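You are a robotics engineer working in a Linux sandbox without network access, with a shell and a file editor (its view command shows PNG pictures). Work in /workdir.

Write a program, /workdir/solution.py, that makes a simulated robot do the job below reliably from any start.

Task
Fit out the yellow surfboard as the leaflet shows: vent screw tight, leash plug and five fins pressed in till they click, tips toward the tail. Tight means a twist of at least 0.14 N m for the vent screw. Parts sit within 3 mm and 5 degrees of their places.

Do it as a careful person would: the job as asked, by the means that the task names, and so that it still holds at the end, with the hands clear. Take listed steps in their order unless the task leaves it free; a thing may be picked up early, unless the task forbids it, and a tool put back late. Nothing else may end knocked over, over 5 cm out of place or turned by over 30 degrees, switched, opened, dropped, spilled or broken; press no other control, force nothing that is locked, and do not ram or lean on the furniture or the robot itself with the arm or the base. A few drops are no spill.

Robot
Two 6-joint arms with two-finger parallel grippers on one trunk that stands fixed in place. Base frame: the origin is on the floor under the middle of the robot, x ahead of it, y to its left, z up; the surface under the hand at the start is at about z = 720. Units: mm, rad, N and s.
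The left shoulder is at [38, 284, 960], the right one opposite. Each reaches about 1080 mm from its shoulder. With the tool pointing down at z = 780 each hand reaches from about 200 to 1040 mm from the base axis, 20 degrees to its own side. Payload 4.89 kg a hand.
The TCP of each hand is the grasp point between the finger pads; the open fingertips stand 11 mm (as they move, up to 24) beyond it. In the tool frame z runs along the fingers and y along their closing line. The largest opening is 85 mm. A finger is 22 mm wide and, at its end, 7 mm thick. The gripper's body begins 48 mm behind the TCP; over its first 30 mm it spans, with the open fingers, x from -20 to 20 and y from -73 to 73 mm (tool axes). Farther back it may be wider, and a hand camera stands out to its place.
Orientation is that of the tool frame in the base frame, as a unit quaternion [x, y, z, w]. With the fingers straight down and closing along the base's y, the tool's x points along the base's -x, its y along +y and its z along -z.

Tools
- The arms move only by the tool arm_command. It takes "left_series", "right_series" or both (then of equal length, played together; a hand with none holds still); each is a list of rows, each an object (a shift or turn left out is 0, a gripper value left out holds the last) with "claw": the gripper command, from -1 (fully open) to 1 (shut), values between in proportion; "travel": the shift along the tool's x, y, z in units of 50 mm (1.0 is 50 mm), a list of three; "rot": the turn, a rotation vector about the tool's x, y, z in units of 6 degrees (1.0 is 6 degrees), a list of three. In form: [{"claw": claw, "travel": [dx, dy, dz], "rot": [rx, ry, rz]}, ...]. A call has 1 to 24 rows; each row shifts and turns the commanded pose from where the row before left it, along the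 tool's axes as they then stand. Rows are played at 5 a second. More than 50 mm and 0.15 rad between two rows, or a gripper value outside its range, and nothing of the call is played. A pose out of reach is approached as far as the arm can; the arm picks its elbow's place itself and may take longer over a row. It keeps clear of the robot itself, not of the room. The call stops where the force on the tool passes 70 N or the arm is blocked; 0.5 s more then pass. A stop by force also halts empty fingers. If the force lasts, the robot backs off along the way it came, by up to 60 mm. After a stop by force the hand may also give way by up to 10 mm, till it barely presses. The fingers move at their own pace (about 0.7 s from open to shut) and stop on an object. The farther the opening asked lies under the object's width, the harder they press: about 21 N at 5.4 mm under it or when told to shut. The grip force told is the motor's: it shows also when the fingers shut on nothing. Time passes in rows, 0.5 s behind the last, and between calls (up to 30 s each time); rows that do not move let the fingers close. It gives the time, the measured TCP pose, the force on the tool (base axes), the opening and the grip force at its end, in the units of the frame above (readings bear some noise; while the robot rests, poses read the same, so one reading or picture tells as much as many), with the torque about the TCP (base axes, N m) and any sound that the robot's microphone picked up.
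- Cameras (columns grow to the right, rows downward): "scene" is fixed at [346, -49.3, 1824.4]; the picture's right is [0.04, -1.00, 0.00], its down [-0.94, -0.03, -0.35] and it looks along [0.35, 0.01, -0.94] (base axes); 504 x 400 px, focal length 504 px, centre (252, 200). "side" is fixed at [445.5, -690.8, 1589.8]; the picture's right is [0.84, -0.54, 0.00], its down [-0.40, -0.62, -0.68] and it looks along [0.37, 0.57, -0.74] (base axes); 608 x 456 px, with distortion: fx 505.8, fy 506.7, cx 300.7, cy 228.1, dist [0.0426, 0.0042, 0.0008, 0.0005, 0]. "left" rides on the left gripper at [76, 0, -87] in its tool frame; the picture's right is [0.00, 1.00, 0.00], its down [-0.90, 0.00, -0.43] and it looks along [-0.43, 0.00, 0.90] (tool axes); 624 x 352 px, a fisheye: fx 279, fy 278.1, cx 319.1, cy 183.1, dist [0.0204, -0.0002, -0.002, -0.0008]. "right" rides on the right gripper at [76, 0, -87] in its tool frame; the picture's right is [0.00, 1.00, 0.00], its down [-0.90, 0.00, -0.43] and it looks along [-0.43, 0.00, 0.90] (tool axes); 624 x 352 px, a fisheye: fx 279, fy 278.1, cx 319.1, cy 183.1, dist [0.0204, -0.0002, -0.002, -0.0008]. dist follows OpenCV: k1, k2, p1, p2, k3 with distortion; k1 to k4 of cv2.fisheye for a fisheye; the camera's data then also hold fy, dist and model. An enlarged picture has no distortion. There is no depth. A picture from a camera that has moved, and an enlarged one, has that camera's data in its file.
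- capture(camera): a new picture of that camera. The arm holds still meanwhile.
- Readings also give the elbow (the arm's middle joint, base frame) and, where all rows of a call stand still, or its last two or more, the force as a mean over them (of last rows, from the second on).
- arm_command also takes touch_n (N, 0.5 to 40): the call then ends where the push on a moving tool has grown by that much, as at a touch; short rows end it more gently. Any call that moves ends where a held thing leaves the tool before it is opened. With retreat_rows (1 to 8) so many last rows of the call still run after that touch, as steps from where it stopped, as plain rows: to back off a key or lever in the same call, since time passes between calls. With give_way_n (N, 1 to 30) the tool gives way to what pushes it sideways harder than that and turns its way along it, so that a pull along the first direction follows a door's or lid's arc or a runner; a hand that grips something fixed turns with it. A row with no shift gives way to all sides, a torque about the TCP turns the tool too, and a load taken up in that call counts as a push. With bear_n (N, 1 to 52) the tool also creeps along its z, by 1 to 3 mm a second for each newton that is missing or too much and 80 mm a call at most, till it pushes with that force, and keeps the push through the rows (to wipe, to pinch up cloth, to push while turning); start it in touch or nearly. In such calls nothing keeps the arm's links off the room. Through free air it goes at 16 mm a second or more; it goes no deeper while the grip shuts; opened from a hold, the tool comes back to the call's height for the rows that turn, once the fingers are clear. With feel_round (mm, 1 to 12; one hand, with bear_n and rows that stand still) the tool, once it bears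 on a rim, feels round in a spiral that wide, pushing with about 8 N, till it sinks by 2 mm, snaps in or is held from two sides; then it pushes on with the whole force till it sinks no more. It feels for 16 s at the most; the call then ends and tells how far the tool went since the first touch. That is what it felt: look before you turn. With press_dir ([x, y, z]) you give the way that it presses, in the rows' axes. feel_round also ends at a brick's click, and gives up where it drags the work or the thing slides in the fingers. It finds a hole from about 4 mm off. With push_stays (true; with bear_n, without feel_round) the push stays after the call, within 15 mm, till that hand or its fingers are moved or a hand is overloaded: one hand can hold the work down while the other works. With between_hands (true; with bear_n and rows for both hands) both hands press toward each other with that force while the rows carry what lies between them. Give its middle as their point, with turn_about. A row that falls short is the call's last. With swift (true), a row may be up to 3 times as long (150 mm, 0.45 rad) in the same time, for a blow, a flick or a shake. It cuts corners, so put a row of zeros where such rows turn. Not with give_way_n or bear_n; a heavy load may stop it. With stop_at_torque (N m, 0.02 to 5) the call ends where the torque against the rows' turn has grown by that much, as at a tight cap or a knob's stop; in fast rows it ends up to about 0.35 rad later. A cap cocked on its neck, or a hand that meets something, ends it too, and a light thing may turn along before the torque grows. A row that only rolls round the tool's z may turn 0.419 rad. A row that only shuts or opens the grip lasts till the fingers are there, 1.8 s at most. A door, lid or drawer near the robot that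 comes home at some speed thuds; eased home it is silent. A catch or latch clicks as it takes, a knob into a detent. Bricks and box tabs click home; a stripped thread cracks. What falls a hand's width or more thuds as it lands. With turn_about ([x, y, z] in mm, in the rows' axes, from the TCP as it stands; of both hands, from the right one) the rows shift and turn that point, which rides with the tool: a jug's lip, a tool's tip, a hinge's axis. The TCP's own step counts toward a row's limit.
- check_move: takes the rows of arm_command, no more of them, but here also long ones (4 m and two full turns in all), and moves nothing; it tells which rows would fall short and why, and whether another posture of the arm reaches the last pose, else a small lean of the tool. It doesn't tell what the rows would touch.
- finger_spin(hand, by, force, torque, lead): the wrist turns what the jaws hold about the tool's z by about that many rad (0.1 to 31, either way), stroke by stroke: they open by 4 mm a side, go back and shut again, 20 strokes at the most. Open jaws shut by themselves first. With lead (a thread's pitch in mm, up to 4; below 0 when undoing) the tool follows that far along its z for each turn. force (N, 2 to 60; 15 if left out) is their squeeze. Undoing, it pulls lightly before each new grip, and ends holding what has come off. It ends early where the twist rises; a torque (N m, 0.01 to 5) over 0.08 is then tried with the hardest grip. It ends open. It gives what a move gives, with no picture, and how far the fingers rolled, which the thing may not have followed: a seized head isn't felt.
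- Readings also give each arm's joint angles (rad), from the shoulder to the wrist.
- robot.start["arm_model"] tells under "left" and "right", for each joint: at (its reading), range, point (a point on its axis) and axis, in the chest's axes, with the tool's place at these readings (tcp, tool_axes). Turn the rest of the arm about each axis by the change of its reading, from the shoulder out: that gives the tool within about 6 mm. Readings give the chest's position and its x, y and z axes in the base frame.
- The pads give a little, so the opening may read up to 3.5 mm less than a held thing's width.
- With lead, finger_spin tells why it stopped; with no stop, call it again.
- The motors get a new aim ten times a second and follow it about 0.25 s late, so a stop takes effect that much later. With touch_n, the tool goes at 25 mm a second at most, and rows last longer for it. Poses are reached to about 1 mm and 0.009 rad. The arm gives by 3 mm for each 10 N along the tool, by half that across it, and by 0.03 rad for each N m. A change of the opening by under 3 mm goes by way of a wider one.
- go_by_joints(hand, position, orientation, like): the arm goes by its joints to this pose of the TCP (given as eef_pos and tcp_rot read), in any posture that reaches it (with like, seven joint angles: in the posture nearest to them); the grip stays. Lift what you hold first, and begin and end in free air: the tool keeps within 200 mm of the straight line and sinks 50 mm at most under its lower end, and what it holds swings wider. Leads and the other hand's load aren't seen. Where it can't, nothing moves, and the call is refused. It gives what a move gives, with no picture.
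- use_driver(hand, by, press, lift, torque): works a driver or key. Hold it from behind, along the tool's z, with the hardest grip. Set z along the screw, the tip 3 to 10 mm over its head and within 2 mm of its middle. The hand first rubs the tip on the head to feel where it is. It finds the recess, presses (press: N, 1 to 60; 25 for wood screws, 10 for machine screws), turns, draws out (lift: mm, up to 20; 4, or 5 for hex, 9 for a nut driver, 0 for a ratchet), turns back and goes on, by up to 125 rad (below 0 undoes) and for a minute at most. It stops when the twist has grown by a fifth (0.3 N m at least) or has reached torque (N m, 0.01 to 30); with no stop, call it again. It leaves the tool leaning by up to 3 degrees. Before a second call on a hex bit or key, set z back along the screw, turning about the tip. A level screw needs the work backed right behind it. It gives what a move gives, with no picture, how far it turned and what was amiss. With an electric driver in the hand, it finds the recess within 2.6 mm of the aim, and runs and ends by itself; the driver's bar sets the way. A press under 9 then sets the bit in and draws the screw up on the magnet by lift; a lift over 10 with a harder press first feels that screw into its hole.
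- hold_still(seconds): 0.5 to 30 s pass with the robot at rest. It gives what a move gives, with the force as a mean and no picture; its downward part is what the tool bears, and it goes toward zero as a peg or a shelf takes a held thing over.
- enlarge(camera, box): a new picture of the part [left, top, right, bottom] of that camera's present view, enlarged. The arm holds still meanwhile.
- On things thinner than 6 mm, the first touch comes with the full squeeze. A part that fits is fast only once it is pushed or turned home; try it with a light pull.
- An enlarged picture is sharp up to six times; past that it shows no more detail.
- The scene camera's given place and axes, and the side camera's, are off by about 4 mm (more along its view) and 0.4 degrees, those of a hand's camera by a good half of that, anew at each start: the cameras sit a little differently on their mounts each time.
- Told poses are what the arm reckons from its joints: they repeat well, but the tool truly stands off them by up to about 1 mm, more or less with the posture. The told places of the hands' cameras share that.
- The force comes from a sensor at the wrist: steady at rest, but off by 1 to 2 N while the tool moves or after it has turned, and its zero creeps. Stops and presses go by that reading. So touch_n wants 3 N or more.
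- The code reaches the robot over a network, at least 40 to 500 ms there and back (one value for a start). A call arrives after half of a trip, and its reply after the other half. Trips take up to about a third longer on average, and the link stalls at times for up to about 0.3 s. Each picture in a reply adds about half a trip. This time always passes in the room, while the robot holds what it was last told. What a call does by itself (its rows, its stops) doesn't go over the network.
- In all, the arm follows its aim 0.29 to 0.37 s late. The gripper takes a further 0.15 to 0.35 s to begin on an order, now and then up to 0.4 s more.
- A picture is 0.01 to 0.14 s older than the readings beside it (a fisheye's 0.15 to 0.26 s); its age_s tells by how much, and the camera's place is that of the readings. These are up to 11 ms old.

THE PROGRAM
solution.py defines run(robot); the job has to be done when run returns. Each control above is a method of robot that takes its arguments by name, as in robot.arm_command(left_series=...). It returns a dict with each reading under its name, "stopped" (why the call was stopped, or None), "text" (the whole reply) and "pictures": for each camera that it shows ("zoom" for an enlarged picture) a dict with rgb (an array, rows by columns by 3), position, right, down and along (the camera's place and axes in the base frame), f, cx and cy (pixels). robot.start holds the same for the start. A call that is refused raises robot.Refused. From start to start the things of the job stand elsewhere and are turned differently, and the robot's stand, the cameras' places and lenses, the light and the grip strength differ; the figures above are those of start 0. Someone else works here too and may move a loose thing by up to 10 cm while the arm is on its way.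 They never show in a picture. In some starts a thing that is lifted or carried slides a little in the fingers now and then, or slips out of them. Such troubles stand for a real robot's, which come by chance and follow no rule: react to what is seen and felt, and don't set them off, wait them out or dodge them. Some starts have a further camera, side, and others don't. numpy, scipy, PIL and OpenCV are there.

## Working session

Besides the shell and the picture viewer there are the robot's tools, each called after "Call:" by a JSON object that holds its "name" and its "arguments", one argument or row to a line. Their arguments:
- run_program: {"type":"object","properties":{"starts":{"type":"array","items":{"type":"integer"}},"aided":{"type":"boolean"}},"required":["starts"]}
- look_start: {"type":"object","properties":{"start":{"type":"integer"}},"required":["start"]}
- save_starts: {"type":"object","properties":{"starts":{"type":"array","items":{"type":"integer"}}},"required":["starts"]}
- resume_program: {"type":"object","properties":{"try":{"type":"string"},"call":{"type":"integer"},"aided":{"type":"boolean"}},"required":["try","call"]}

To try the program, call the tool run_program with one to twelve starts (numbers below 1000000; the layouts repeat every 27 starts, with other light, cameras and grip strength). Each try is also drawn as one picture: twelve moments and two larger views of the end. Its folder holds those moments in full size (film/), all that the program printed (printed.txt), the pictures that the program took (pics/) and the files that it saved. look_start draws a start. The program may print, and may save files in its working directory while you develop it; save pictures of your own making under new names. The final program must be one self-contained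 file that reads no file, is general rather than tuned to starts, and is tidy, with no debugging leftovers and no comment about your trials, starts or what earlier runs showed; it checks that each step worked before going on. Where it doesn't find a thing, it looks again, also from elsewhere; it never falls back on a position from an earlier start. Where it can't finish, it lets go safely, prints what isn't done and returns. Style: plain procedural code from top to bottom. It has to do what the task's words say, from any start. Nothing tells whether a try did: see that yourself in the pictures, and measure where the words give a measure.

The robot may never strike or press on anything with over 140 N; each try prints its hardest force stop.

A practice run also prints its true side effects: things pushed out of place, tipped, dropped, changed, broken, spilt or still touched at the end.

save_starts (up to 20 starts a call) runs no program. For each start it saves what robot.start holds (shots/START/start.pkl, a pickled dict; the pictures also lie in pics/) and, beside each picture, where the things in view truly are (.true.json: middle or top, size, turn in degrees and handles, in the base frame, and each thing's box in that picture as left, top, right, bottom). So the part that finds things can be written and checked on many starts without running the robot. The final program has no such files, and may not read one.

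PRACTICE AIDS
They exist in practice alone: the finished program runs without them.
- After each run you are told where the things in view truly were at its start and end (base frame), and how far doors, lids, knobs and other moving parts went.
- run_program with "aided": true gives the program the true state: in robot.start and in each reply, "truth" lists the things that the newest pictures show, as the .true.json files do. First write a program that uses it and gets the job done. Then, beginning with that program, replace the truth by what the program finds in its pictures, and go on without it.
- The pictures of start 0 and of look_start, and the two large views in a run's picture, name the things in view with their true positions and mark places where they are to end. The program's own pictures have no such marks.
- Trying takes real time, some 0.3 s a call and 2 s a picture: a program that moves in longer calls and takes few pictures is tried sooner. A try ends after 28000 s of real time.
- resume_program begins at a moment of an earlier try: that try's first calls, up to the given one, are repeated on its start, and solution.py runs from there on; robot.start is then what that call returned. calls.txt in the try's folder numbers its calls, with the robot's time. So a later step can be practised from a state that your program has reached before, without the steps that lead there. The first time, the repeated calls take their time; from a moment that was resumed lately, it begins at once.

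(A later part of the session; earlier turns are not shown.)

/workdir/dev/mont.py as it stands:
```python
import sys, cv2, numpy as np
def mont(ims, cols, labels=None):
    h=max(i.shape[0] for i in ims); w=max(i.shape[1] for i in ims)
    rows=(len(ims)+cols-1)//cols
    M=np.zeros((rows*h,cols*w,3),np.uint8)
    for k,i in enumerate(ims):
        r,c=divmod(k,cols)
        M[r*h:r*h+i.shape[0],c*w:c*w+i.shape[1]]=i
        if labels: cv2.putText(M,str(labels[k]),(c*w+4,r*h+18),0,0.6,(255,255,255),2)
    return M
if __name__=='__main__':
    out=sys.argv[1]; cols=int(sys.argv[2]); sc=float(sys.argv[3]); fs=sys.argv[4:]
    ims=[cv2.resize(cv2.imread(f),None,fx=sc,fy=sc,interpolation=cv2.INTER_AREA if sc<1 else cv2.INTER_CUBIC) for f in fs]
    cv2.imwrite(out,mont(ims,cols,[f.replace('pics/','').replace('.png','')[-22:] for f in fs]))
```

Call:
{"name": "look_start", "arguments": {
  "start": 20
}}

```text
time: 0.0
left_eef_pos: [668.9, 222.9, 1006.3]
left_tcp_rot: [0.0, 1.0, -0.001, 0.0]
left_contact_force: [0.0, 0.0, 0.0]
left_ft_torque: [0.0, 0.0, 0.0]
left_finger_gap: 85.2
left_grasp_force: 0.2
left_joint angles: [0.101, 0.358, 0.0, 1.496, 1.855, 1.569, 0.101]
left_elbow: [207.9, 398.1, 1357.9]
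right_eef_pos: [667.3, -298.9, 1026.4]
right_tcp_rot: [0.001, 1.0, 0.0, 0.0]
right_contact_force: [0.0, 0.0, 0.0]
right_ft_torque: [0.0, 0.0, 0.0]
right_finger_gap: 85.2
right_grasp_force: 0.2
right_joint angles: [-0.021, 0.298, 0.0, 1.524, 1.822, 1.571, -0.019]
right_elbow: [185.3, -416.0, 1366.0]
chest position: [-0.2, -0.0, 960.1]
chest axes: [[1.0, -0.0002, 0.0], [0.0002, 1.0, 0.0], [0.0, 0.0, 1.0]]
pictures: runs/003_start20/pics/000_scene.png, runs/003_start20/pics/000_right.png, runs/003_start20/pics/000_left.png, runs/003_start20/pics/000_side.png
```

View /workdir/runs/003_start20/pics/000_side.png

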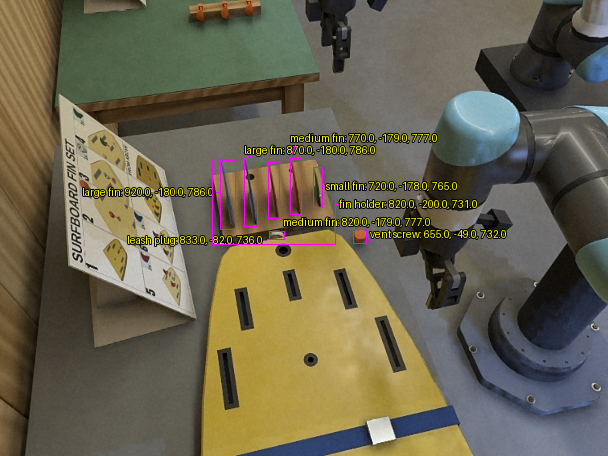

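View /workdir/runs/003_start20/pics/000_right.png

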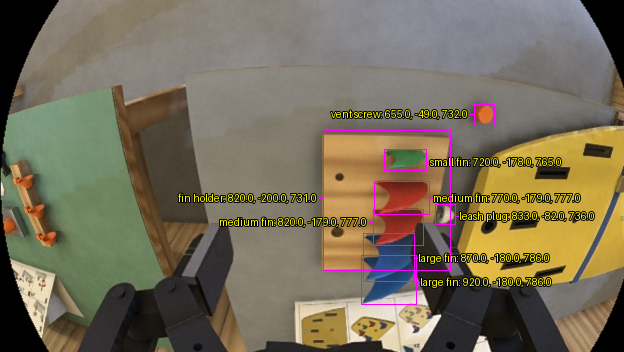

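```bash
cd /workdir; cat > dev/base.py <<'E'
import numpy as np, cv2, pickle
from scipy.spatial.transform import Rotation as Rot
DOWN=np.array([[-1.,0,0],[0,1,0],[0,0,-1]])
def Rz(a): return Rot.from_euler('z',a,degrees=True).as_matrix()
def Ry(a): return Rot.from_euler('y',a,degrees=True).as_matrix()
def Rx(a): return Rot.from_euler('x',a,degrees=True).as_matrix()
S={}
def note(r):
    S.update({k:v for k,v in r.items() if k!='pictures'}); return r
def pose(h): return np.array(S[h+'_eef_pos'],float), Rot.from_quat(S[h+'_tcp_rot']).as_matrix()
def rows_to(p0,R0,p1,R1,step=40,turn=0.14,claw=None):
    rv=Rot.from_matrix(R0.T@R1).as_rotvec()
    n=max(1,int(np.ceil(np.linalg.norm(p1-p0)/step)),int(np.ceil(np.linalg.norm(rv)/turn)))
    rows=[]
    for i in range(n):
        R=R0@Rot.from_rotvec(rv*i/n).as_matrix()
        row={'travel':(R.T@(p1-p0)/n/50).tolist(),'rot':(np.degrees(rv)/n/6).tolist()}
        if claw is not None: row['claw']=claw
        rows.append(row)
    return rows
def move(robot,h,p,R=None,step=40,claw=None,**kw):
    p0,R0=pose(h)
    if R is None: R=R0
    rows=rows_to(p0,R0,np.array(p,float),R,step,claw=claw)
    for i in range(0,len(rows),24):
        r=note(robot.arm_command(**{h+'_series':rows[i:i+24]},**kw))
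        if r['stopped']: break
    return r
def grip(robot,h,c,n=1):
    return note(robot.arm_command(**{h+'_series':[{'claw':c}]*n}))
def claw_for(w): return 1-2*w/85
def show(tag,r,h='right'):
    print(tag,'t',r['time'],r[h+'_eef_pos'],r[h+'_tcp_rot'],'F',r[h+'_contact_force'],'T',r[h+'_ft_torque'],'gap',r[h+'_finger_gap'],r[h+'_grasp_force'],'stop',r['stopped'],{k:v for k,v in r.items() if not k.startswith(('left','right','chest')) and k not in('time','text','pictures','stopped','truth','arm_model')})
E
cat > dev/e1.py <<'E'
def run(robot):
    note(robot.start)
    print(robot.start.get('truth'))
    r=robot.enlarge(camera='side',box=[360,90,608,345]); print(r['text']); print({k:(v if k!='rgb' else v.shape) for k,v in r['pictures']['zoom'].items()})
    r=move(robot,'left',[560,480,1050],DOWN); print(r['text'],r.keys(),r['pictures'].keys())
    r=move(robot,'right',[800,-200,1000],DOWN@Ry(-35)); show('a',r)
    r=robot.capture(camera='right'); print(r['text'])
    r=robot.enlarge(camera='right',box=[150,0,490,352])
    print({k:(v if k!='rgb' else v.shape) for k,v in r['pictures']['zoom'].items()})
    r=move(robot,'right',[637,-351,900],DOWN); show('b',r)
    r=move(robot,'right',[637,-351,790],DOWN); show('b',r)
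    r=robot.enlarge(camera='right',box=[250,120,390,260])
    print({k:(v if k!='rgb' else v.shape) for k,v in r['pictures']['zoom'].items()})
    r=move(robot,'right',[637,-351,950],DOWN); show('b',r)
    r=move(robot,'right',[946,-121,950],DOWN); show('b',r)
    r=move(robot,'right',[760,60,900],DOWN); show('b',r)
    r=move(robot,'right',[760,200,900],DOWN); show('b',r)
    r=robot.capture(camera='scene')
    print(r.get('truth'))
E
cat dev/base.py dev/e1.py > solution.py
```

```text
(no output)
```

Call:
{"name": "run_program", "arguments": {
  "starts": [0],
  "aided": true
}}

```text
start 0: the program ran to its end; ended at 23 s after 13 calls; force stops 0; side effects: none; picture: runs/004_start0/film.png
truly, at the start (base frame, mm): large fin middle [840.0, -178.0, 786.0], turned -92.0 degrees; large fin middle [790.0, -177.0, 786.0], turned -92.0 degrees; medium fin middle [740.0, -175.0, 777.0], turned -92.0 degrees; medium fin middle [690.0, -174.0, 777.0], turned -92.0 degrees; small fin middle [640.0, -171.0, 765.0], turned -92.0 degrees; leash plug middle [637.0, -351.0, 732.0], turned -138.0 degrees; vent screw middle [946.0, -121.0, 732.0], turned 180.0 degrees; fin holder middle [740.0, -196.0, 731.0], turned -92.0 degrees
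truly, at the end (base frame, mm): large fin middle [840.0, -178.0, 786.0], turned -92.0 degrees; large fin middle [790.0, -177.0, 786.0], turned -92.0 degrees; medium fin middle [740.0, -175.0, 777.0], turned -92.0 degrees; medium fin middle [690.0, -174.0, 777.0], turned -92.0 degrees; small fin middle [640.0, -171.0, 765.0], turned -92.0 degrees; leash plug middle [637.0, -351.0, 732.0], turned -138.0 degrees; vent screw middle [946.0, -121.0, 732.0], turned 180.0 degrees; fin holder middle [740.0, -196.0, 731.0], turned -92.0 degrees
-200.4, 1000.4] [0.002, 0.954, -0.002, 0.299] F [2.1, 0.0, -0.8] T [0.0, 0.15, -0.01] gap 85.1 0.1 stop None {}
taken
{'position': array([ 687.8, -199.5, 1027.7]), 'right': array([ 0.0039,  1.    , -0.002 ]), 'down': array([ 4.948e-01, -2.000e-04,  8.690e-01]), 'along': array([ 0.869 , -0.0045, -0.4948]), 'f': 367.1, 'cx': 309.6, 'cy': 329.2, 'age_s': 0.245, 'rgb': (624, 624, 3)}
b t 10.2 [637.6, -351.3, 898.6] [0.0, 1.0, 0.004, 0.001] F [0.1, 0.1, 0.0] T [-0.02, 0.02, 0.0] gap 85.1 0.0 stop None {}
b t 12.0 [637.0, -351.4, 790.5] [0.0, 1.0, -0.002, 0.001] F [0.2, -0.1, 0.1] T [0.02, 0.02, 0.01] gap 85.1 0.1 stop None {}
{'position': array([ 561.1, -350.9,  876.6]), 'right': array([-0.0015,  1.    , -0.0031]), 'down': array([0.9024, 0.0027, 0.4309]), 'along': array([ 0.4309, -0.0022, -0.9024]), 'f': 1189.3, 'cx': 307.8, 'cy': 280.0, 'age_s': 0.237, 'rgb': (624, 624, 3)}
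b t 14.7 [637.7, -351.7, 950.0] [0.0, 1.0, -0.002, 0.002] F [0.1, 0.3, -0.2] T [-0.03, 0.01, -0.01] gap 85.1 0.1 stop None {}
b t 17.9 [910.5, -145.0, 948.2] [0.0, 1.0, 0.002, 0.0] F [0.2, -0.5, -0.1] T [0.08, 0.02, 0.0] gap 85.1 0.0 stop None {}
b t 20.4 [758.7, 59.9, 900.7] [0.0, 1.0, 0.001, 0.0] F [-0.1, 0.0, -0.2] T [0.02, -0.04, 0.0] gap 85.1 0.0 stop None {}
b t 22.4 [758.2, 158.6, 899.6] [0.0, 1.0, 0.002, 0.0] F [0.3, -0.4, -0.5] T [0.07, 0.03, -0.01] gap 85.1 0.1 stop None {}
[{'name': 'large fin', 'centre': [840.0, -178.0, 786.0], 'size': [112.0, 7.0, 116.0], 'yaw': -92.0, 'tilt': 0, 'foot_top_z': [728.0, 844.0]}, {'name': 'large fin', 'centre': [790.0, -177.0, 786.0], 'size': [112.0, 7.0, 116.0], 'yaw': -92.0, 'tilt': 0, 'foot_top_z': [728.0, 844.0]}, {'name': 'medium fin', 'centre': [740.0, -175.0, 777.0], 'size': [92.0, 7.0, 99.0], 'yaw': -92.0, 'tilt': 0, 'foot_top_z': [728.0, 827.0]}, {'name': 'medium fin', 'centre': [690.0, -174.0, 777.0], 'size': [92.0, 7.0, 99.0], 'yaw': -92.0, 'tilt': 0, 'foot_top_z': [728.0, 827.0]}, {'name': 'small fin', 'centre': [640.0, -171.0, 765.0], 'size': [70.0, 7.0, 74.0], 'yaw': -92.0, 'tilt': 0, 'foot_top_z': [728.0, 802.0]}, {'name': 'leash plug', 'centre': [637.0, -351.0, 732.0], 'size': [32.0, 32.0, 25.0], 'yaw': -138.0, 'tilt': 0, 'foot_top_z': [720.0, 745.0]}, {'name': 'vent screw', 'centre': [946.0, -121.0, 732.0], 'size': [28.0, 27.0, 25.0], 'yaw': 180.0, 'tilt': 0, 'foot_top_z': [720.0, 745.0]}, {'name': 'fin holder', 'centre': [740.0, -196.0, 731.0], 'size': [190.0, 250.0, 22.0], 'yaw': -92.0, 'tilt': 0, 'foot_top_z': [720.0, 742.0]}]
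```

```bash
cd /workdir; ls -R runs/004_start0; cat runs/004_start0/calls.txt; cut -c1-400 runs/004_start0/printed.txt | head -70
```

```text
runs/004_start0:
calls.txt
film
film.png
pics
printed.txt
solution.py

runs/004_start0/film:
00_0s.png
01_0s.png
02_6s.png
03_6s.png
04_12s.png
05_12s.png
06_18s.png
07_18s.png
08_23s.png
09_23s.png
10_23s.png
11_23s.png

runs/004_start0/pics:
000_left.json
000_left.png
000_right.json
000_right.png
000_scene.json
000_scene.png
000_side.json
000_side.png
001_zoom.json
001_zoom.png
005_right.json
005_right.png
006_zoom.json
006_zoom.png
010_zoom.json
010_zoom.png
016_scene.json
016_scene.png
1 0.4 s enlarge
2 3.3 s arm_command
3 6.1 s arm_command
4 6.6 s capture
5 7.3 s enlarge
6 10.2 s arm_command
7 12.0 s arm_command
8 12.5 s enlarge
9 14.7 s arm_command
10 17.9 s arm_command
11 20.4 s arm_command
12 22.4 s arm_command
13 22.9 s capture
[{'name': 'large fin', 'centre': [840.0, -178.0, 786.0], 'size': [112.0, 7.0, 116.0], 'yaw': -92.0, 'tilt': 0, 'foot_top_z': [728.0, 844.0]}, {'name': 'large fin', 'centre': [790.0, -177.0, 786.0], 'size': [112.0, 7.0, 116.0], 'yaw': -92.0, 'tilt': 0, 'foot_top_z': [728.0, 844.0]}, {'name': 'medium fin', 'centre': [740.0, -175.0, 777.0], 'size': [92.0, 7.0, 99.0], 'yaw': -92.0, 'tilt': 0, 'foot_to
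1.79 times; it has an f, cx and cy of its own
{'position': array([ 445.5, -690.8, 1589.8]), 'right': array([ 0.8412, -0.5408,  0.    ]), 'down': array([-0.3977, -0.6186, -0.6776]), 'along': array([ 0.3664,  0.5699, -0.7355]), 'f': 906.1, 'cx': 62.5, 'cy': 246.1, 'age_s': 0.027, 'rgb': (454, 608, 3)}
time: 3.3
left_eef_pos: [559.9, 480.1, 1049.9]
left_tcp_rot: [0.0, 1.0, -0.002, 0.001]
left_contact_force: [-0.1, -0.2, 0.0]
left_ft_torque: [0.05, -0.03, 0.03]
left_finger_gap: 85.1
left_grasp_force: 0.1
left_joint angles: [-0.391, 0.01, 0.0, 1.799, 1.812, 1.567, -0.391]
left_elbow: [66.9, 415.0, 1385.1]
right_eef_pos: [537.7, -350.8, 1029.6]
right_tcp_rot: [-0.001, 1.0, -0.001, 0.0]
right_contact_force: [0.2, 0.1, -0.1]
right_ft_torque: [0.0, 0.02, 0.0]
right_finger_gap: 85.1
right_grasp_force: 0.0
right_joint angles: [-0.138, -0.028, 0.0, 1.89, 1.862, 1.573, -0.138]
right_elbow: [50.0, -411.0, 1385.0]
left joints allow a turn about the tool's z of: [2.618, -3.316]
chest position: [-0.1, 0.1, 959.9]
chest axes: [[1.0, 0.0001, 0.0], [-0.0001, 1.0, 0.0], [0.0, 0.0, 1.0]] dict_keys(['stopped', 'text', 'time', 'left_eef_pos', 'left_tcp_rot', 'left_contact_force', 'left_ft_torque', 'left_finger_gap', 'left_grasp_force', 'left_joint angles', 'left_elbow', 'right_eef_pos', 'right_tcp_rot', 'right_contact_force', 'right_ft_torque', 'right_finger_gap', 'right_grasp_force', 'right_joint angles', 'right
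a t 6.1 [799.8, -200.4, 1000.4] [0.002, 0.954, -0.002, 0.299] F [2.1, 0.0, -0.8] T [0.0, 0.15, -0.01] gap 85.1 0.1 stop None {}
taken
{'position': array([ 687.8, -199.5, 1027.7]), 'right': array([ 0.0039,  1.    , -0.002 ]), 'down': array([ 4.948e-01, -2.000e-04,  8.690e-01]), 'along': array([ 0.869 , -0.0045, -0.4948]), 'f': 367.1, 'cx': 309.6, 'cy': 329.2, 'age_s': 0.245, 'rgb': (624, 624, 3)}
b t 10.2 [637.6, -351.3, 898.6] [0.0, 1.0, 0.004, 0.001] F [0.1, 0.1, 0.0] T [-0.02, 0.02, 0.0] gap 85.1 0.0 stop None {}
b t 12.0 [637.0, -351.4, 790.5] [0.0, 1.0, -0.002, 0.001] F [0.2, -0.1, 0.1] T [0.02, 0.02, 0.01] gap 85.1 0.1 stop None {}
{'position': array([ 561.1, -350.9,  876.6]), 'right': array([-0.0015,  1.    , -0.0031]), 'down': array([0.9024, 0.0027, 0.4309]), 'along': array([ 0.4309, -0.0022, -0.9024]), 'f': 1189.3, 'cx': 307.8, 'cy': 280.0, 'age_s': 0.237, 'rgb': (624, 624, 3)}
b t 14.7 [637.7, -351.7, 950.0] [0.0, 1.0, -0.002, 0.002] F [0.1, 0.3, -0.2] T [-0.03, 0.01, -0.01] gap 85.1 0.1 stop None {}
b t 17.9 [910.5, -145.0, 948.2] [0.0, 1.0, 0.002, 0.0] F [0.2, -0.5, -0.1] T [0.08, 0.02, 0.0] gap 85.1 0.0 stop None {}
b t 20.4 [758.7, 59.9, 900.7] [0.0, 1.0, 0.001, 0.0] F [-0.1, 0.0, -0.2] T [0.02, -0.04, 0.0] gap 85.1 0.0 stop None {}
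b t 22.4 [758.2, 158.6, 899.6] [0.0, 1.0, 0.002, 0.0] F [0.3, -0.4, -0.5] T [0.07, 0.03, -0.01] gap 85.1 0.1 stop None {}
[{'name': 'large fin', 'centre': [840.0, -178.0, 786.0], 'size': [112.0, 7.0, 116.0], 'yaw': -92.0, 'tilt': 0, 'foot_top_z': [728.0, 844.0]}, {'name': 'large fin', 'centre': [790.0, -177.0, 786.0], 'size': [112.0, 7.0, 116.0], 'yaw': -92.0, 'tilt': 0, 'foot_top_z': [728.0, 844.0]}, {'name': 'medium fin', 'centre': [740.0, -175.0, 777.0], 'size': [92.0, 7.0, 99.0], 'yaw': -92.0, 'tilt': 0, 'foot_to
```

View /workdir/runs/004_start0/film.png

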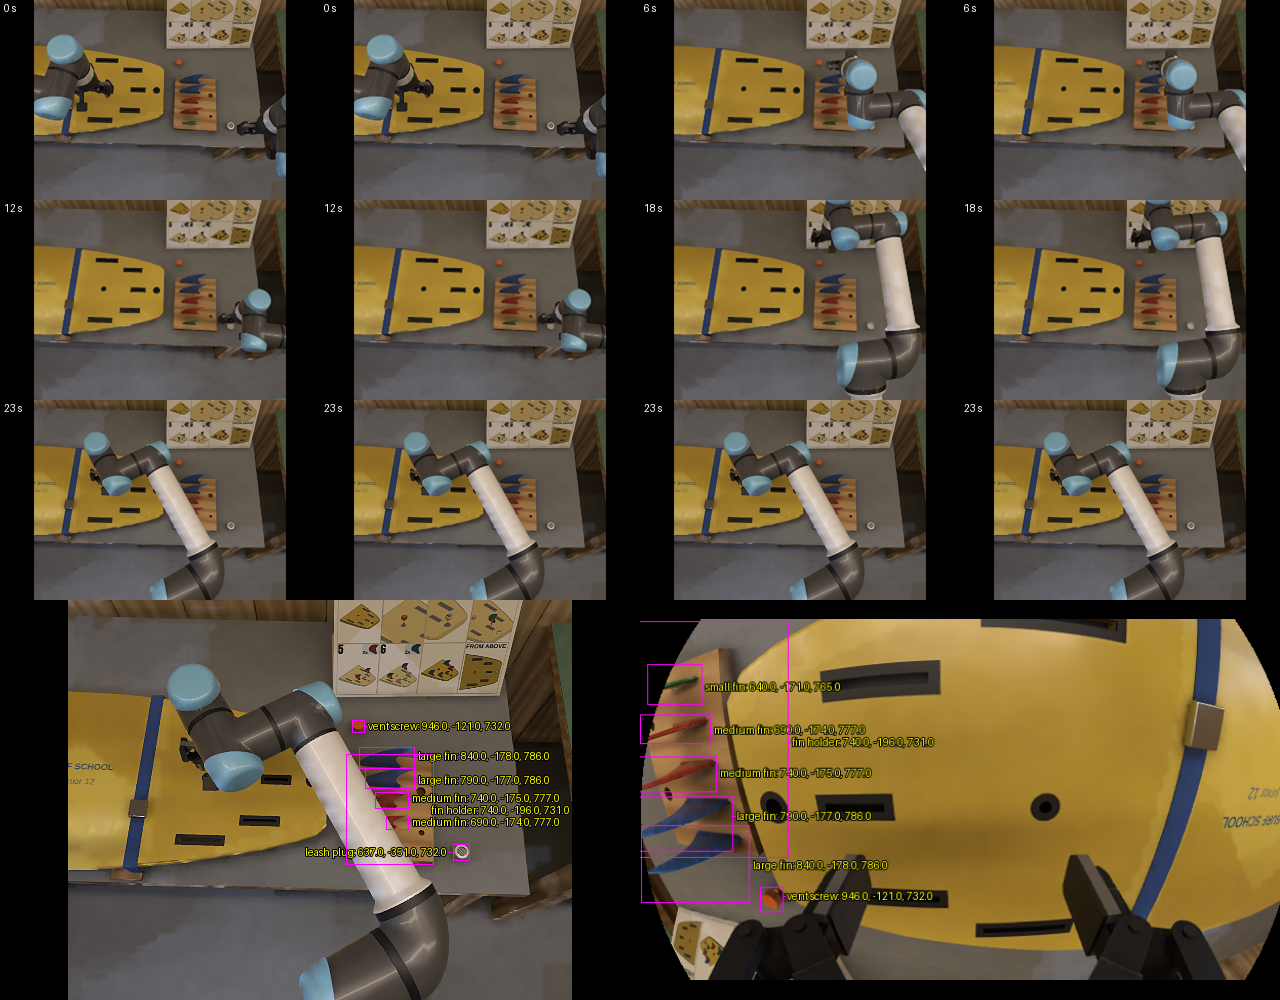

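View /workdir/runs/004_start0/pics/006_zoom.png

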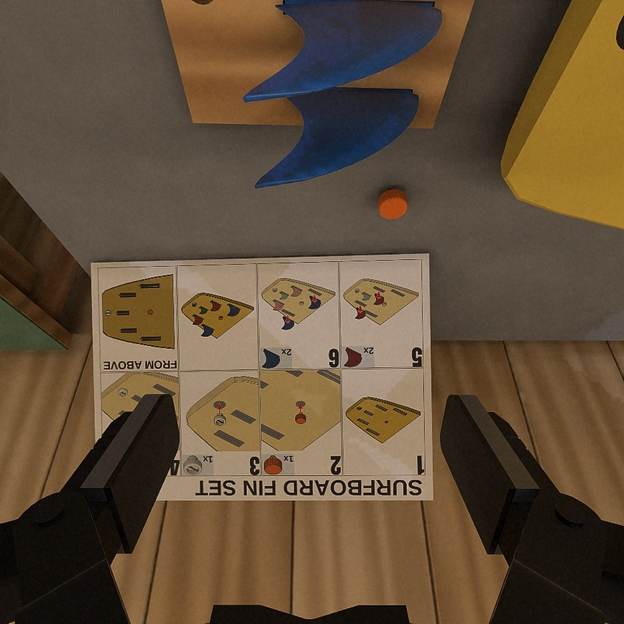

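View /workdir/runs/004_start0/pics/001_zoom.png

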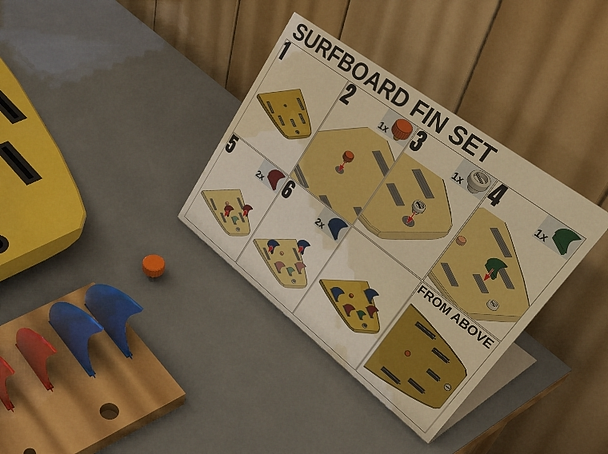

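View /workdir/runs/004_start0/pics/010_zoom.png

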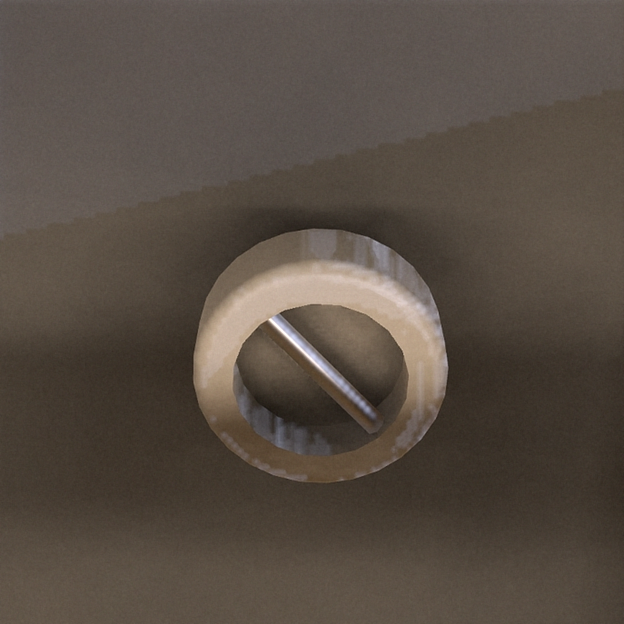

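```bash
cd /workdir; cat >> dev/base.py <<'E'
def proj(cam,P):
    P=np.atleast_2d(np.array(P,float))-cam['position']
    X=np.stack([P@cam['right'],P@cam['down'],P@cam['along']],-1)
    if cam.get('model')=='fisheye':
        r=np.hypot(X[:,0],X[:,1]); th=np.arctan2(r,X[:,2]); k=cam['dist']
        s=th*(1+k[0]*th**2+k[1]*th**4+k[2]*th**6+k[3]*th**8)/np.maximum(r,1e-9)
        return np.stack([cam['cx']+cam['f']*s*X[:,0],cam['cy']+cam['fy']*s*X[:,1]],-1)
    return np.stack([cam['cx']+cam['f']*X[:,0]/X[:,2],cam['cy']+cam.get('fy',cam['f'])*X[:,1]/X[:,2]],-1)
CAM0={}
def handcam(robot,h):
    c=robot.start['pictures'][h]; p0=np.array(robot.start[h+'_eef_pos']); R0=Rot.from_quat(robot.start[h+'_tcp_rot']).as_matrix()
    p,R=pose(h); d=dict(c); M=R@R0.T
    d['position']=p+M@(c['position']-p0)
    for k in('right','down','along'): d[k]=M@c[k]
    return d
def zoom(robot,h,P,rad):
    c=handcam(robot,h); u=proj(c,P)[0]; r=max(30,rad/np.linalg.norm(np.array(P)-c['position'])*279)
    box=[int(max(0,u[0]-r)),int(max(0,u[1]-r)),int(min(624,u[0]+r)),int(min(352,u[1]+r))]
    z=robot.enlarge(camera=h,box=box); print('zoom',box,z['text'])
    return z['pictures']['zoom']
E
cat > dev/e2.py <<'E'
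def run(robot):
    note(robot.start)
    r=move(robot,'left',[560,480,1050],DOWN)
    r=move(robot,'right',[880,-250,1000],DOWN@Ry(-25)); show('a',r)
    robot.capture(camera='right')
    for y in (-150,-250,-350,-450):
        for (x,z) in ((1040,775),(1085,880)):
            zoom(robot,'right',[x,y,z],70)
    r=move(robot,'right',[560,-351,900],DOWN); show('b',r)
    r=move(robot,'right',[560,-351,800],DOWN@Ry(-50)); show('b',r)
    robot.capture(camera='right')
    zoom(robot,'right',[637,-351,732],30)
    r=move(robot,'right',[520,-171,850],DOWN@Ry(-50)); show('b',r)
    robot.capture(camera='right')
    zoom(robot,'right',[640,-171,770],80)
    r=move(robot,'right',[560,-400,1000],DOWN); show('b',r)
    r=move(robot,'left',[770,20,860],DOWN); show('b',r,'left')
    robot.capture(camera='left')
    zoom(robot,'left',[765,-20,780],35)
    zoom(robot,'left',[765,55,780],55)
    r=move(robot,'left',[770,155,860],DOWN); show('b',r,'left')
    robot.capture(camera='left')
    zoom(robot,'left',[765,155,780],25)
    zoom(robot,'left',[660,220,780],70)
    r=move(robot,'left',[770,130,900],DOWN); show('b',r,'left')
    r=grip(robot,'left',1)
    show('shut',r,'left')
    robot.enlarge(camera='left',box=[219,152,419,352])
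    r=move(robot,'left',[770,130,820],DOWN); show('b',r,'left')
    r=move(robot,'left',[770,130,770],DOWN,step=3,touch_n=5); show('touch',r,'left'); print(r['text'])
    r=move(robot,'left',[770,130,900],DOWN); show('b',r,'left')
E
cat dev/base.py dev/e2.py > solution.py
```

```text
(no output)
```

Call:
{"name": "run_program", "arguments": {
  "starts": [0],
  "aided": true
}}

```text
start 0: the program ran to its end; ended at 48 s after 33 calls; force stops 0; side effects: none; picture: runs/005_start0/film.png
truly, at the start (base frame, mm): large fin middle [840.0, -178.0, 786.0], turned -92.0 degrees; large fin middle [790.0, -177.0, 786.0], turned -92.0 degrees; medium fin middle [740.0, -175.0, 777.0], turned -92.0 degrees; medium fin middle [690.0, -174.0, 777.0], turned -92.0 degrees; small fin middle [640.0, -171.0, 765.0], turned -92.0 degrees; leash plug middle [637.0, -351.0, 732.0], turned -138.0 degrees; vent screw middle [946.0, -121.0, 732.0], turned 180.0 degrees; fin holder middle [740.0, -196.0, 731.0], turned -92.0 degrees
truly, at the end (base frame, mm): large fin middle [840.0, -178.0, 786.0], turned -92.0 degrees; large fin middle [790.0, -177.0, 786.0], turned -92.0 degrees; medium fin middle [740.0, -175.0, 777.0], turned -92.0 degrees; medium fin middle [690.0, -174.0, 777.0], turned -92.0 degrees; small fin middle [640.0, -171.0, 765.0], turned -92.0 degrees; leash plug middle [637.0, -351.0, 732.0], turned -138.0 degrees; vent screw middle [946.0, -121.0, 732.0], turned 180.0 degrees; fin holder middle [740.0, -196.0, 731.0], turned -92.0 degrees
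 -401.0, 999.5] [-0.003, 1.0, 0.004, 0.0] F [0.1, 0.3, -0.4] T [-0.04, 0.01, -0.01] gap 85.1 0.0 stop None {}
b t 30.5 [770.2, 20.6, 859.0] [0.0, 1.0, 0.001, -0.001] F [0.1, 0.3, -0.3] T [-0.04, 0.01, 0.02] gap 85.1 0.0 stop None {}
zoom [204, 119, 310, 225] 5.44 times; it has an f, cx and cy of its own
zoom [288, 89, 454, 255] 3.35 times; it has an f, cx and cy of its own
b t 34.9 [769.6, 155.5, 860.0] [0.0, 1.0, -0.001, 0.0] F [0.1, -0.4, 0.2] T [0.08, -0.02, 0.02] gap 85.1 0.1 stop None {}
zoom [280, 133, 357, 210] 7.96 times; it has an f, cx and cy of its own
zoom [321, 0, 535, 118] 1.90 times; it has an f, cx and cy of its own
b t 38.9 [770.2, 129.5, 900.0] [0.0, 1.0, 0.0, 0.0] F [0.2, 0.4, -0.5] T [-0.05, 0.0, 0.0] gap 85.1 0.1 stop None {}
shut t 41.0 [770.1, 129.7, 900.3] [0.0, 1.0, 0.0, 0.0] F [-0.1, 0.1, -0.6] T [0.01, -0.03, 0.01] gap 0.0 16.6 stop None {}
b t 43.4 [770.0, 130.0, 819.4] [0.0, 1.0, 0.0, 0.0] F [0.0, -0.2, 0.5] T [0.04, -0.03, 0.02] gap 0.0 16.6 stop None {}
touch t 46.0 [770.5, 129.7, 806.0] [0.0, 1.0, 0.0, 0.0] F [-0.1, 0.1, 0.3] T [-0.01, -0.01, 0.01] gap 0.0 16.9 stop stopped in row 8 (left hand): the force on the tool changed by as much as was asked; the commanded pose now lies on the row's line, as far along as the tool got {'stopped in row 8 (left hand)': "the force on the tool changed by as much as was asked; the commanded pose now lies on the row's line, as far along as the tool got"}
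time: 46.0
left_eef_pos: [770.5, 129.7, 806.0]
left_tcp_rot: [0.0, 1.0, 0.0, 0.0]
left_contact_force: [-0.1, 0.1, 0.3]
left_ft_torque: [-0.01, -0.01, 0.01]
left_finger_gap: 0.0
left_grasp_force: 16.9
left_joint angles: [0.213, 0.84, 0.0, 1.255, 2.094, 1.571, 0.213]
left_elbow: [368.2, 347.0, 1244.0]
right_eef_pos: [560.3, -400.6, 999.0]
right_tcp_rot: [-0.003, 1.0, 0.003, -0.001]
right_contact_force: [0.6, 0.2, -0.2]
right_ft_torque: [-0.03, 0.08, -0.01]
right_finger_gap: 85.1
right_grasp_force: 0.1
right_joint angles: [-0.236, 0.042, 0.0, 1.902, 1.943, 1.564, -0.239]
right_elbow: [79.0, -417.1, 1385.0]
left joints allow a turn about the tool's z of: [3.142, -2.793]
chest position: [-0.1, 0.1, 959.9]
chest axes: [[1.0, 0.0, 0.0], [0.0, 1.0, 0.0], [0.0, 0.0, 1.0]]
stopped in row 8 (left hand): the force on the tool changed by as much as was asked; the commanded pose now lies on the row's line, as far along as the tool got
b t 47.7 [769.5, 130.3, 899.8] [0.0, 1.0, 0.0, 0.0] F [-0.5, 0.4, -0.5] T [-0.06, -0.06, -0.02] gap 0.0 16.9 stop None {}
```

```bash
cd /workdir; ls runs/005_start0/pics/*.png; cut -c1-200 runs/005_start0/printed.txt | head -18; cd runs/005_start0/pics; python3 - <<'E'
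import cv2,glob,sys
sys.path.insert(0,'/workdir/dev')
from mont import mont
fs=sorted(glob.glob('*zoom.png'))
ims=[cv2.resize(cv2.imread(f)[::-1,::-1],(440,440),interpolation=cv2.INTER_AREA) for f in fs[:8]]
cv2.imwrite('/workdir/dev/m1.png',mont([ims[i] for i in (1,3,5,7,0,2,4,6)],4))
ims=[cv2.imread(f) for f in fs[8:]]
cv2.imwrite('/workdir/dev/m2.png',mont(ims[:6],3,fs[8:]))
E
```

```text
runs/005_start0/pics/000_left.png
runs/005_start0/pics/000_right.png
runs/005_start0/pics/000_scene.png
runs/005_start0/pics/000_side.png
runs/005_start0/pics/004_right.png
runs/005_start0/pics/005_zoom.png
runs/005_start0/pics/006_zoom.png
runs/005_start0/pics/007_zoom.png
runs/005_start0/pics/008_zoom.png
runs/005_start0/pics/009_zoom.png
runs/005_start0/pics/010_zoom.png
runs/005_start0/pics/012_zoom.png
runs/005_start0/pics/013_zoom.png
runs/005_start0/pics/017_right.png
runs/005_start0/pics/018_zoom.png
runs/005_start0/pics/020_right.png
runs/005_start0/pics/021_zoom.png
runs/005_start0/pics/026_left.png
runs/005_start0/pics/027_zoom.png
runs/005_start0/pics/028_zoom.png
runs/005_start0/pics/030_left.png
runs/005_start0/pics/032_zoom.png
runs/005_start0/pics/033_zoom.png
runs/005_start0/pics/037_zoom.png
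a t 5.6 [879.9, -250.6, 999.9] [0.002, 0.977, 0.0, 0.214] F [1.9, 0.0, -0.2] T [0.0, 0.19, -0.01] gap 85.1 0.1 stop None {}
zoom [341, 105, 440, 204] 5.67 times; it has an f, cx and cy of its own
zoom [343, 184, 450, 290] 5.02 times; it has an f, cx and cy of its own
zoom [267, 103, 370, 205] 5.84 times; it has an f, cx and cy of its own
zoom [264, 183, 374, 294] 5.25 times; it has an f, cx and cy of its own
zoom [197, 105, 297, 205] 5.60 times; it has an f, cx and cy of its own
zoom [188, 184, 294, 291] 5.05 times; it has an f, cx and cy of its own
zoom [137, 111, 228, 202] 5.11 times; it has an f, cx and cy of its own
zoom [125, 186, 221, 282] 4.46 times; it has an f, cx and cy of its own
b t 15.5 [560.6, -351.8, 899.1] [0.0, 1.0, 0.001, 0.004] F [0.1, -0.1, 0.2] T [0.01, 0.03, -0.01] gap 85.1 0.0 stop None {}
b t 18.2 [559.8, -351.2, 799.6] [-0.001, 0.908, -0.002, 0.419] F [3.9, -0.3, -0.9] T [0.02, 0.21, 0.05] gap 85.1 0.1 stop None {}
zoom [277, 122, 360, 204] 7.35 times; it has an f, cx and cy of its own
b t 22.0 [519.0, -171.2, 850.1] [-0.001, 0.906, -0.001, 0.424] F [3.6, -0.1, -2.1] T [0.01, 0.05, 0.02] gap 85.1 0.1 stop None {}
zoom [229, 75, 408, 254] 3.20 times; it has an f, cx and cy of its own
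b t 26.3 [560.1, -401.0, 999.5] [-0.003, 1.0, 0.004, 0.0] F [0.1, 0.3, -0.4] T [-0.04, 0.01, -0.01] gap 85.1 0.0 stop None {}
b t 30.5 [770.2, 20.6, 859.0] [0.0, 1.0, 0.001, -0.001] F [0.1, 0.3, -0.3] T [-0.04, 0.01, 0.02] gap 85.1 0.0 stop None {}
zoom [204, 119, 310, 225] 5.44 times; it has an f, cx and cy of its own
zoom [288, 89, 454, 255] 3.35 times; it has an f, cx and cy of its own
```

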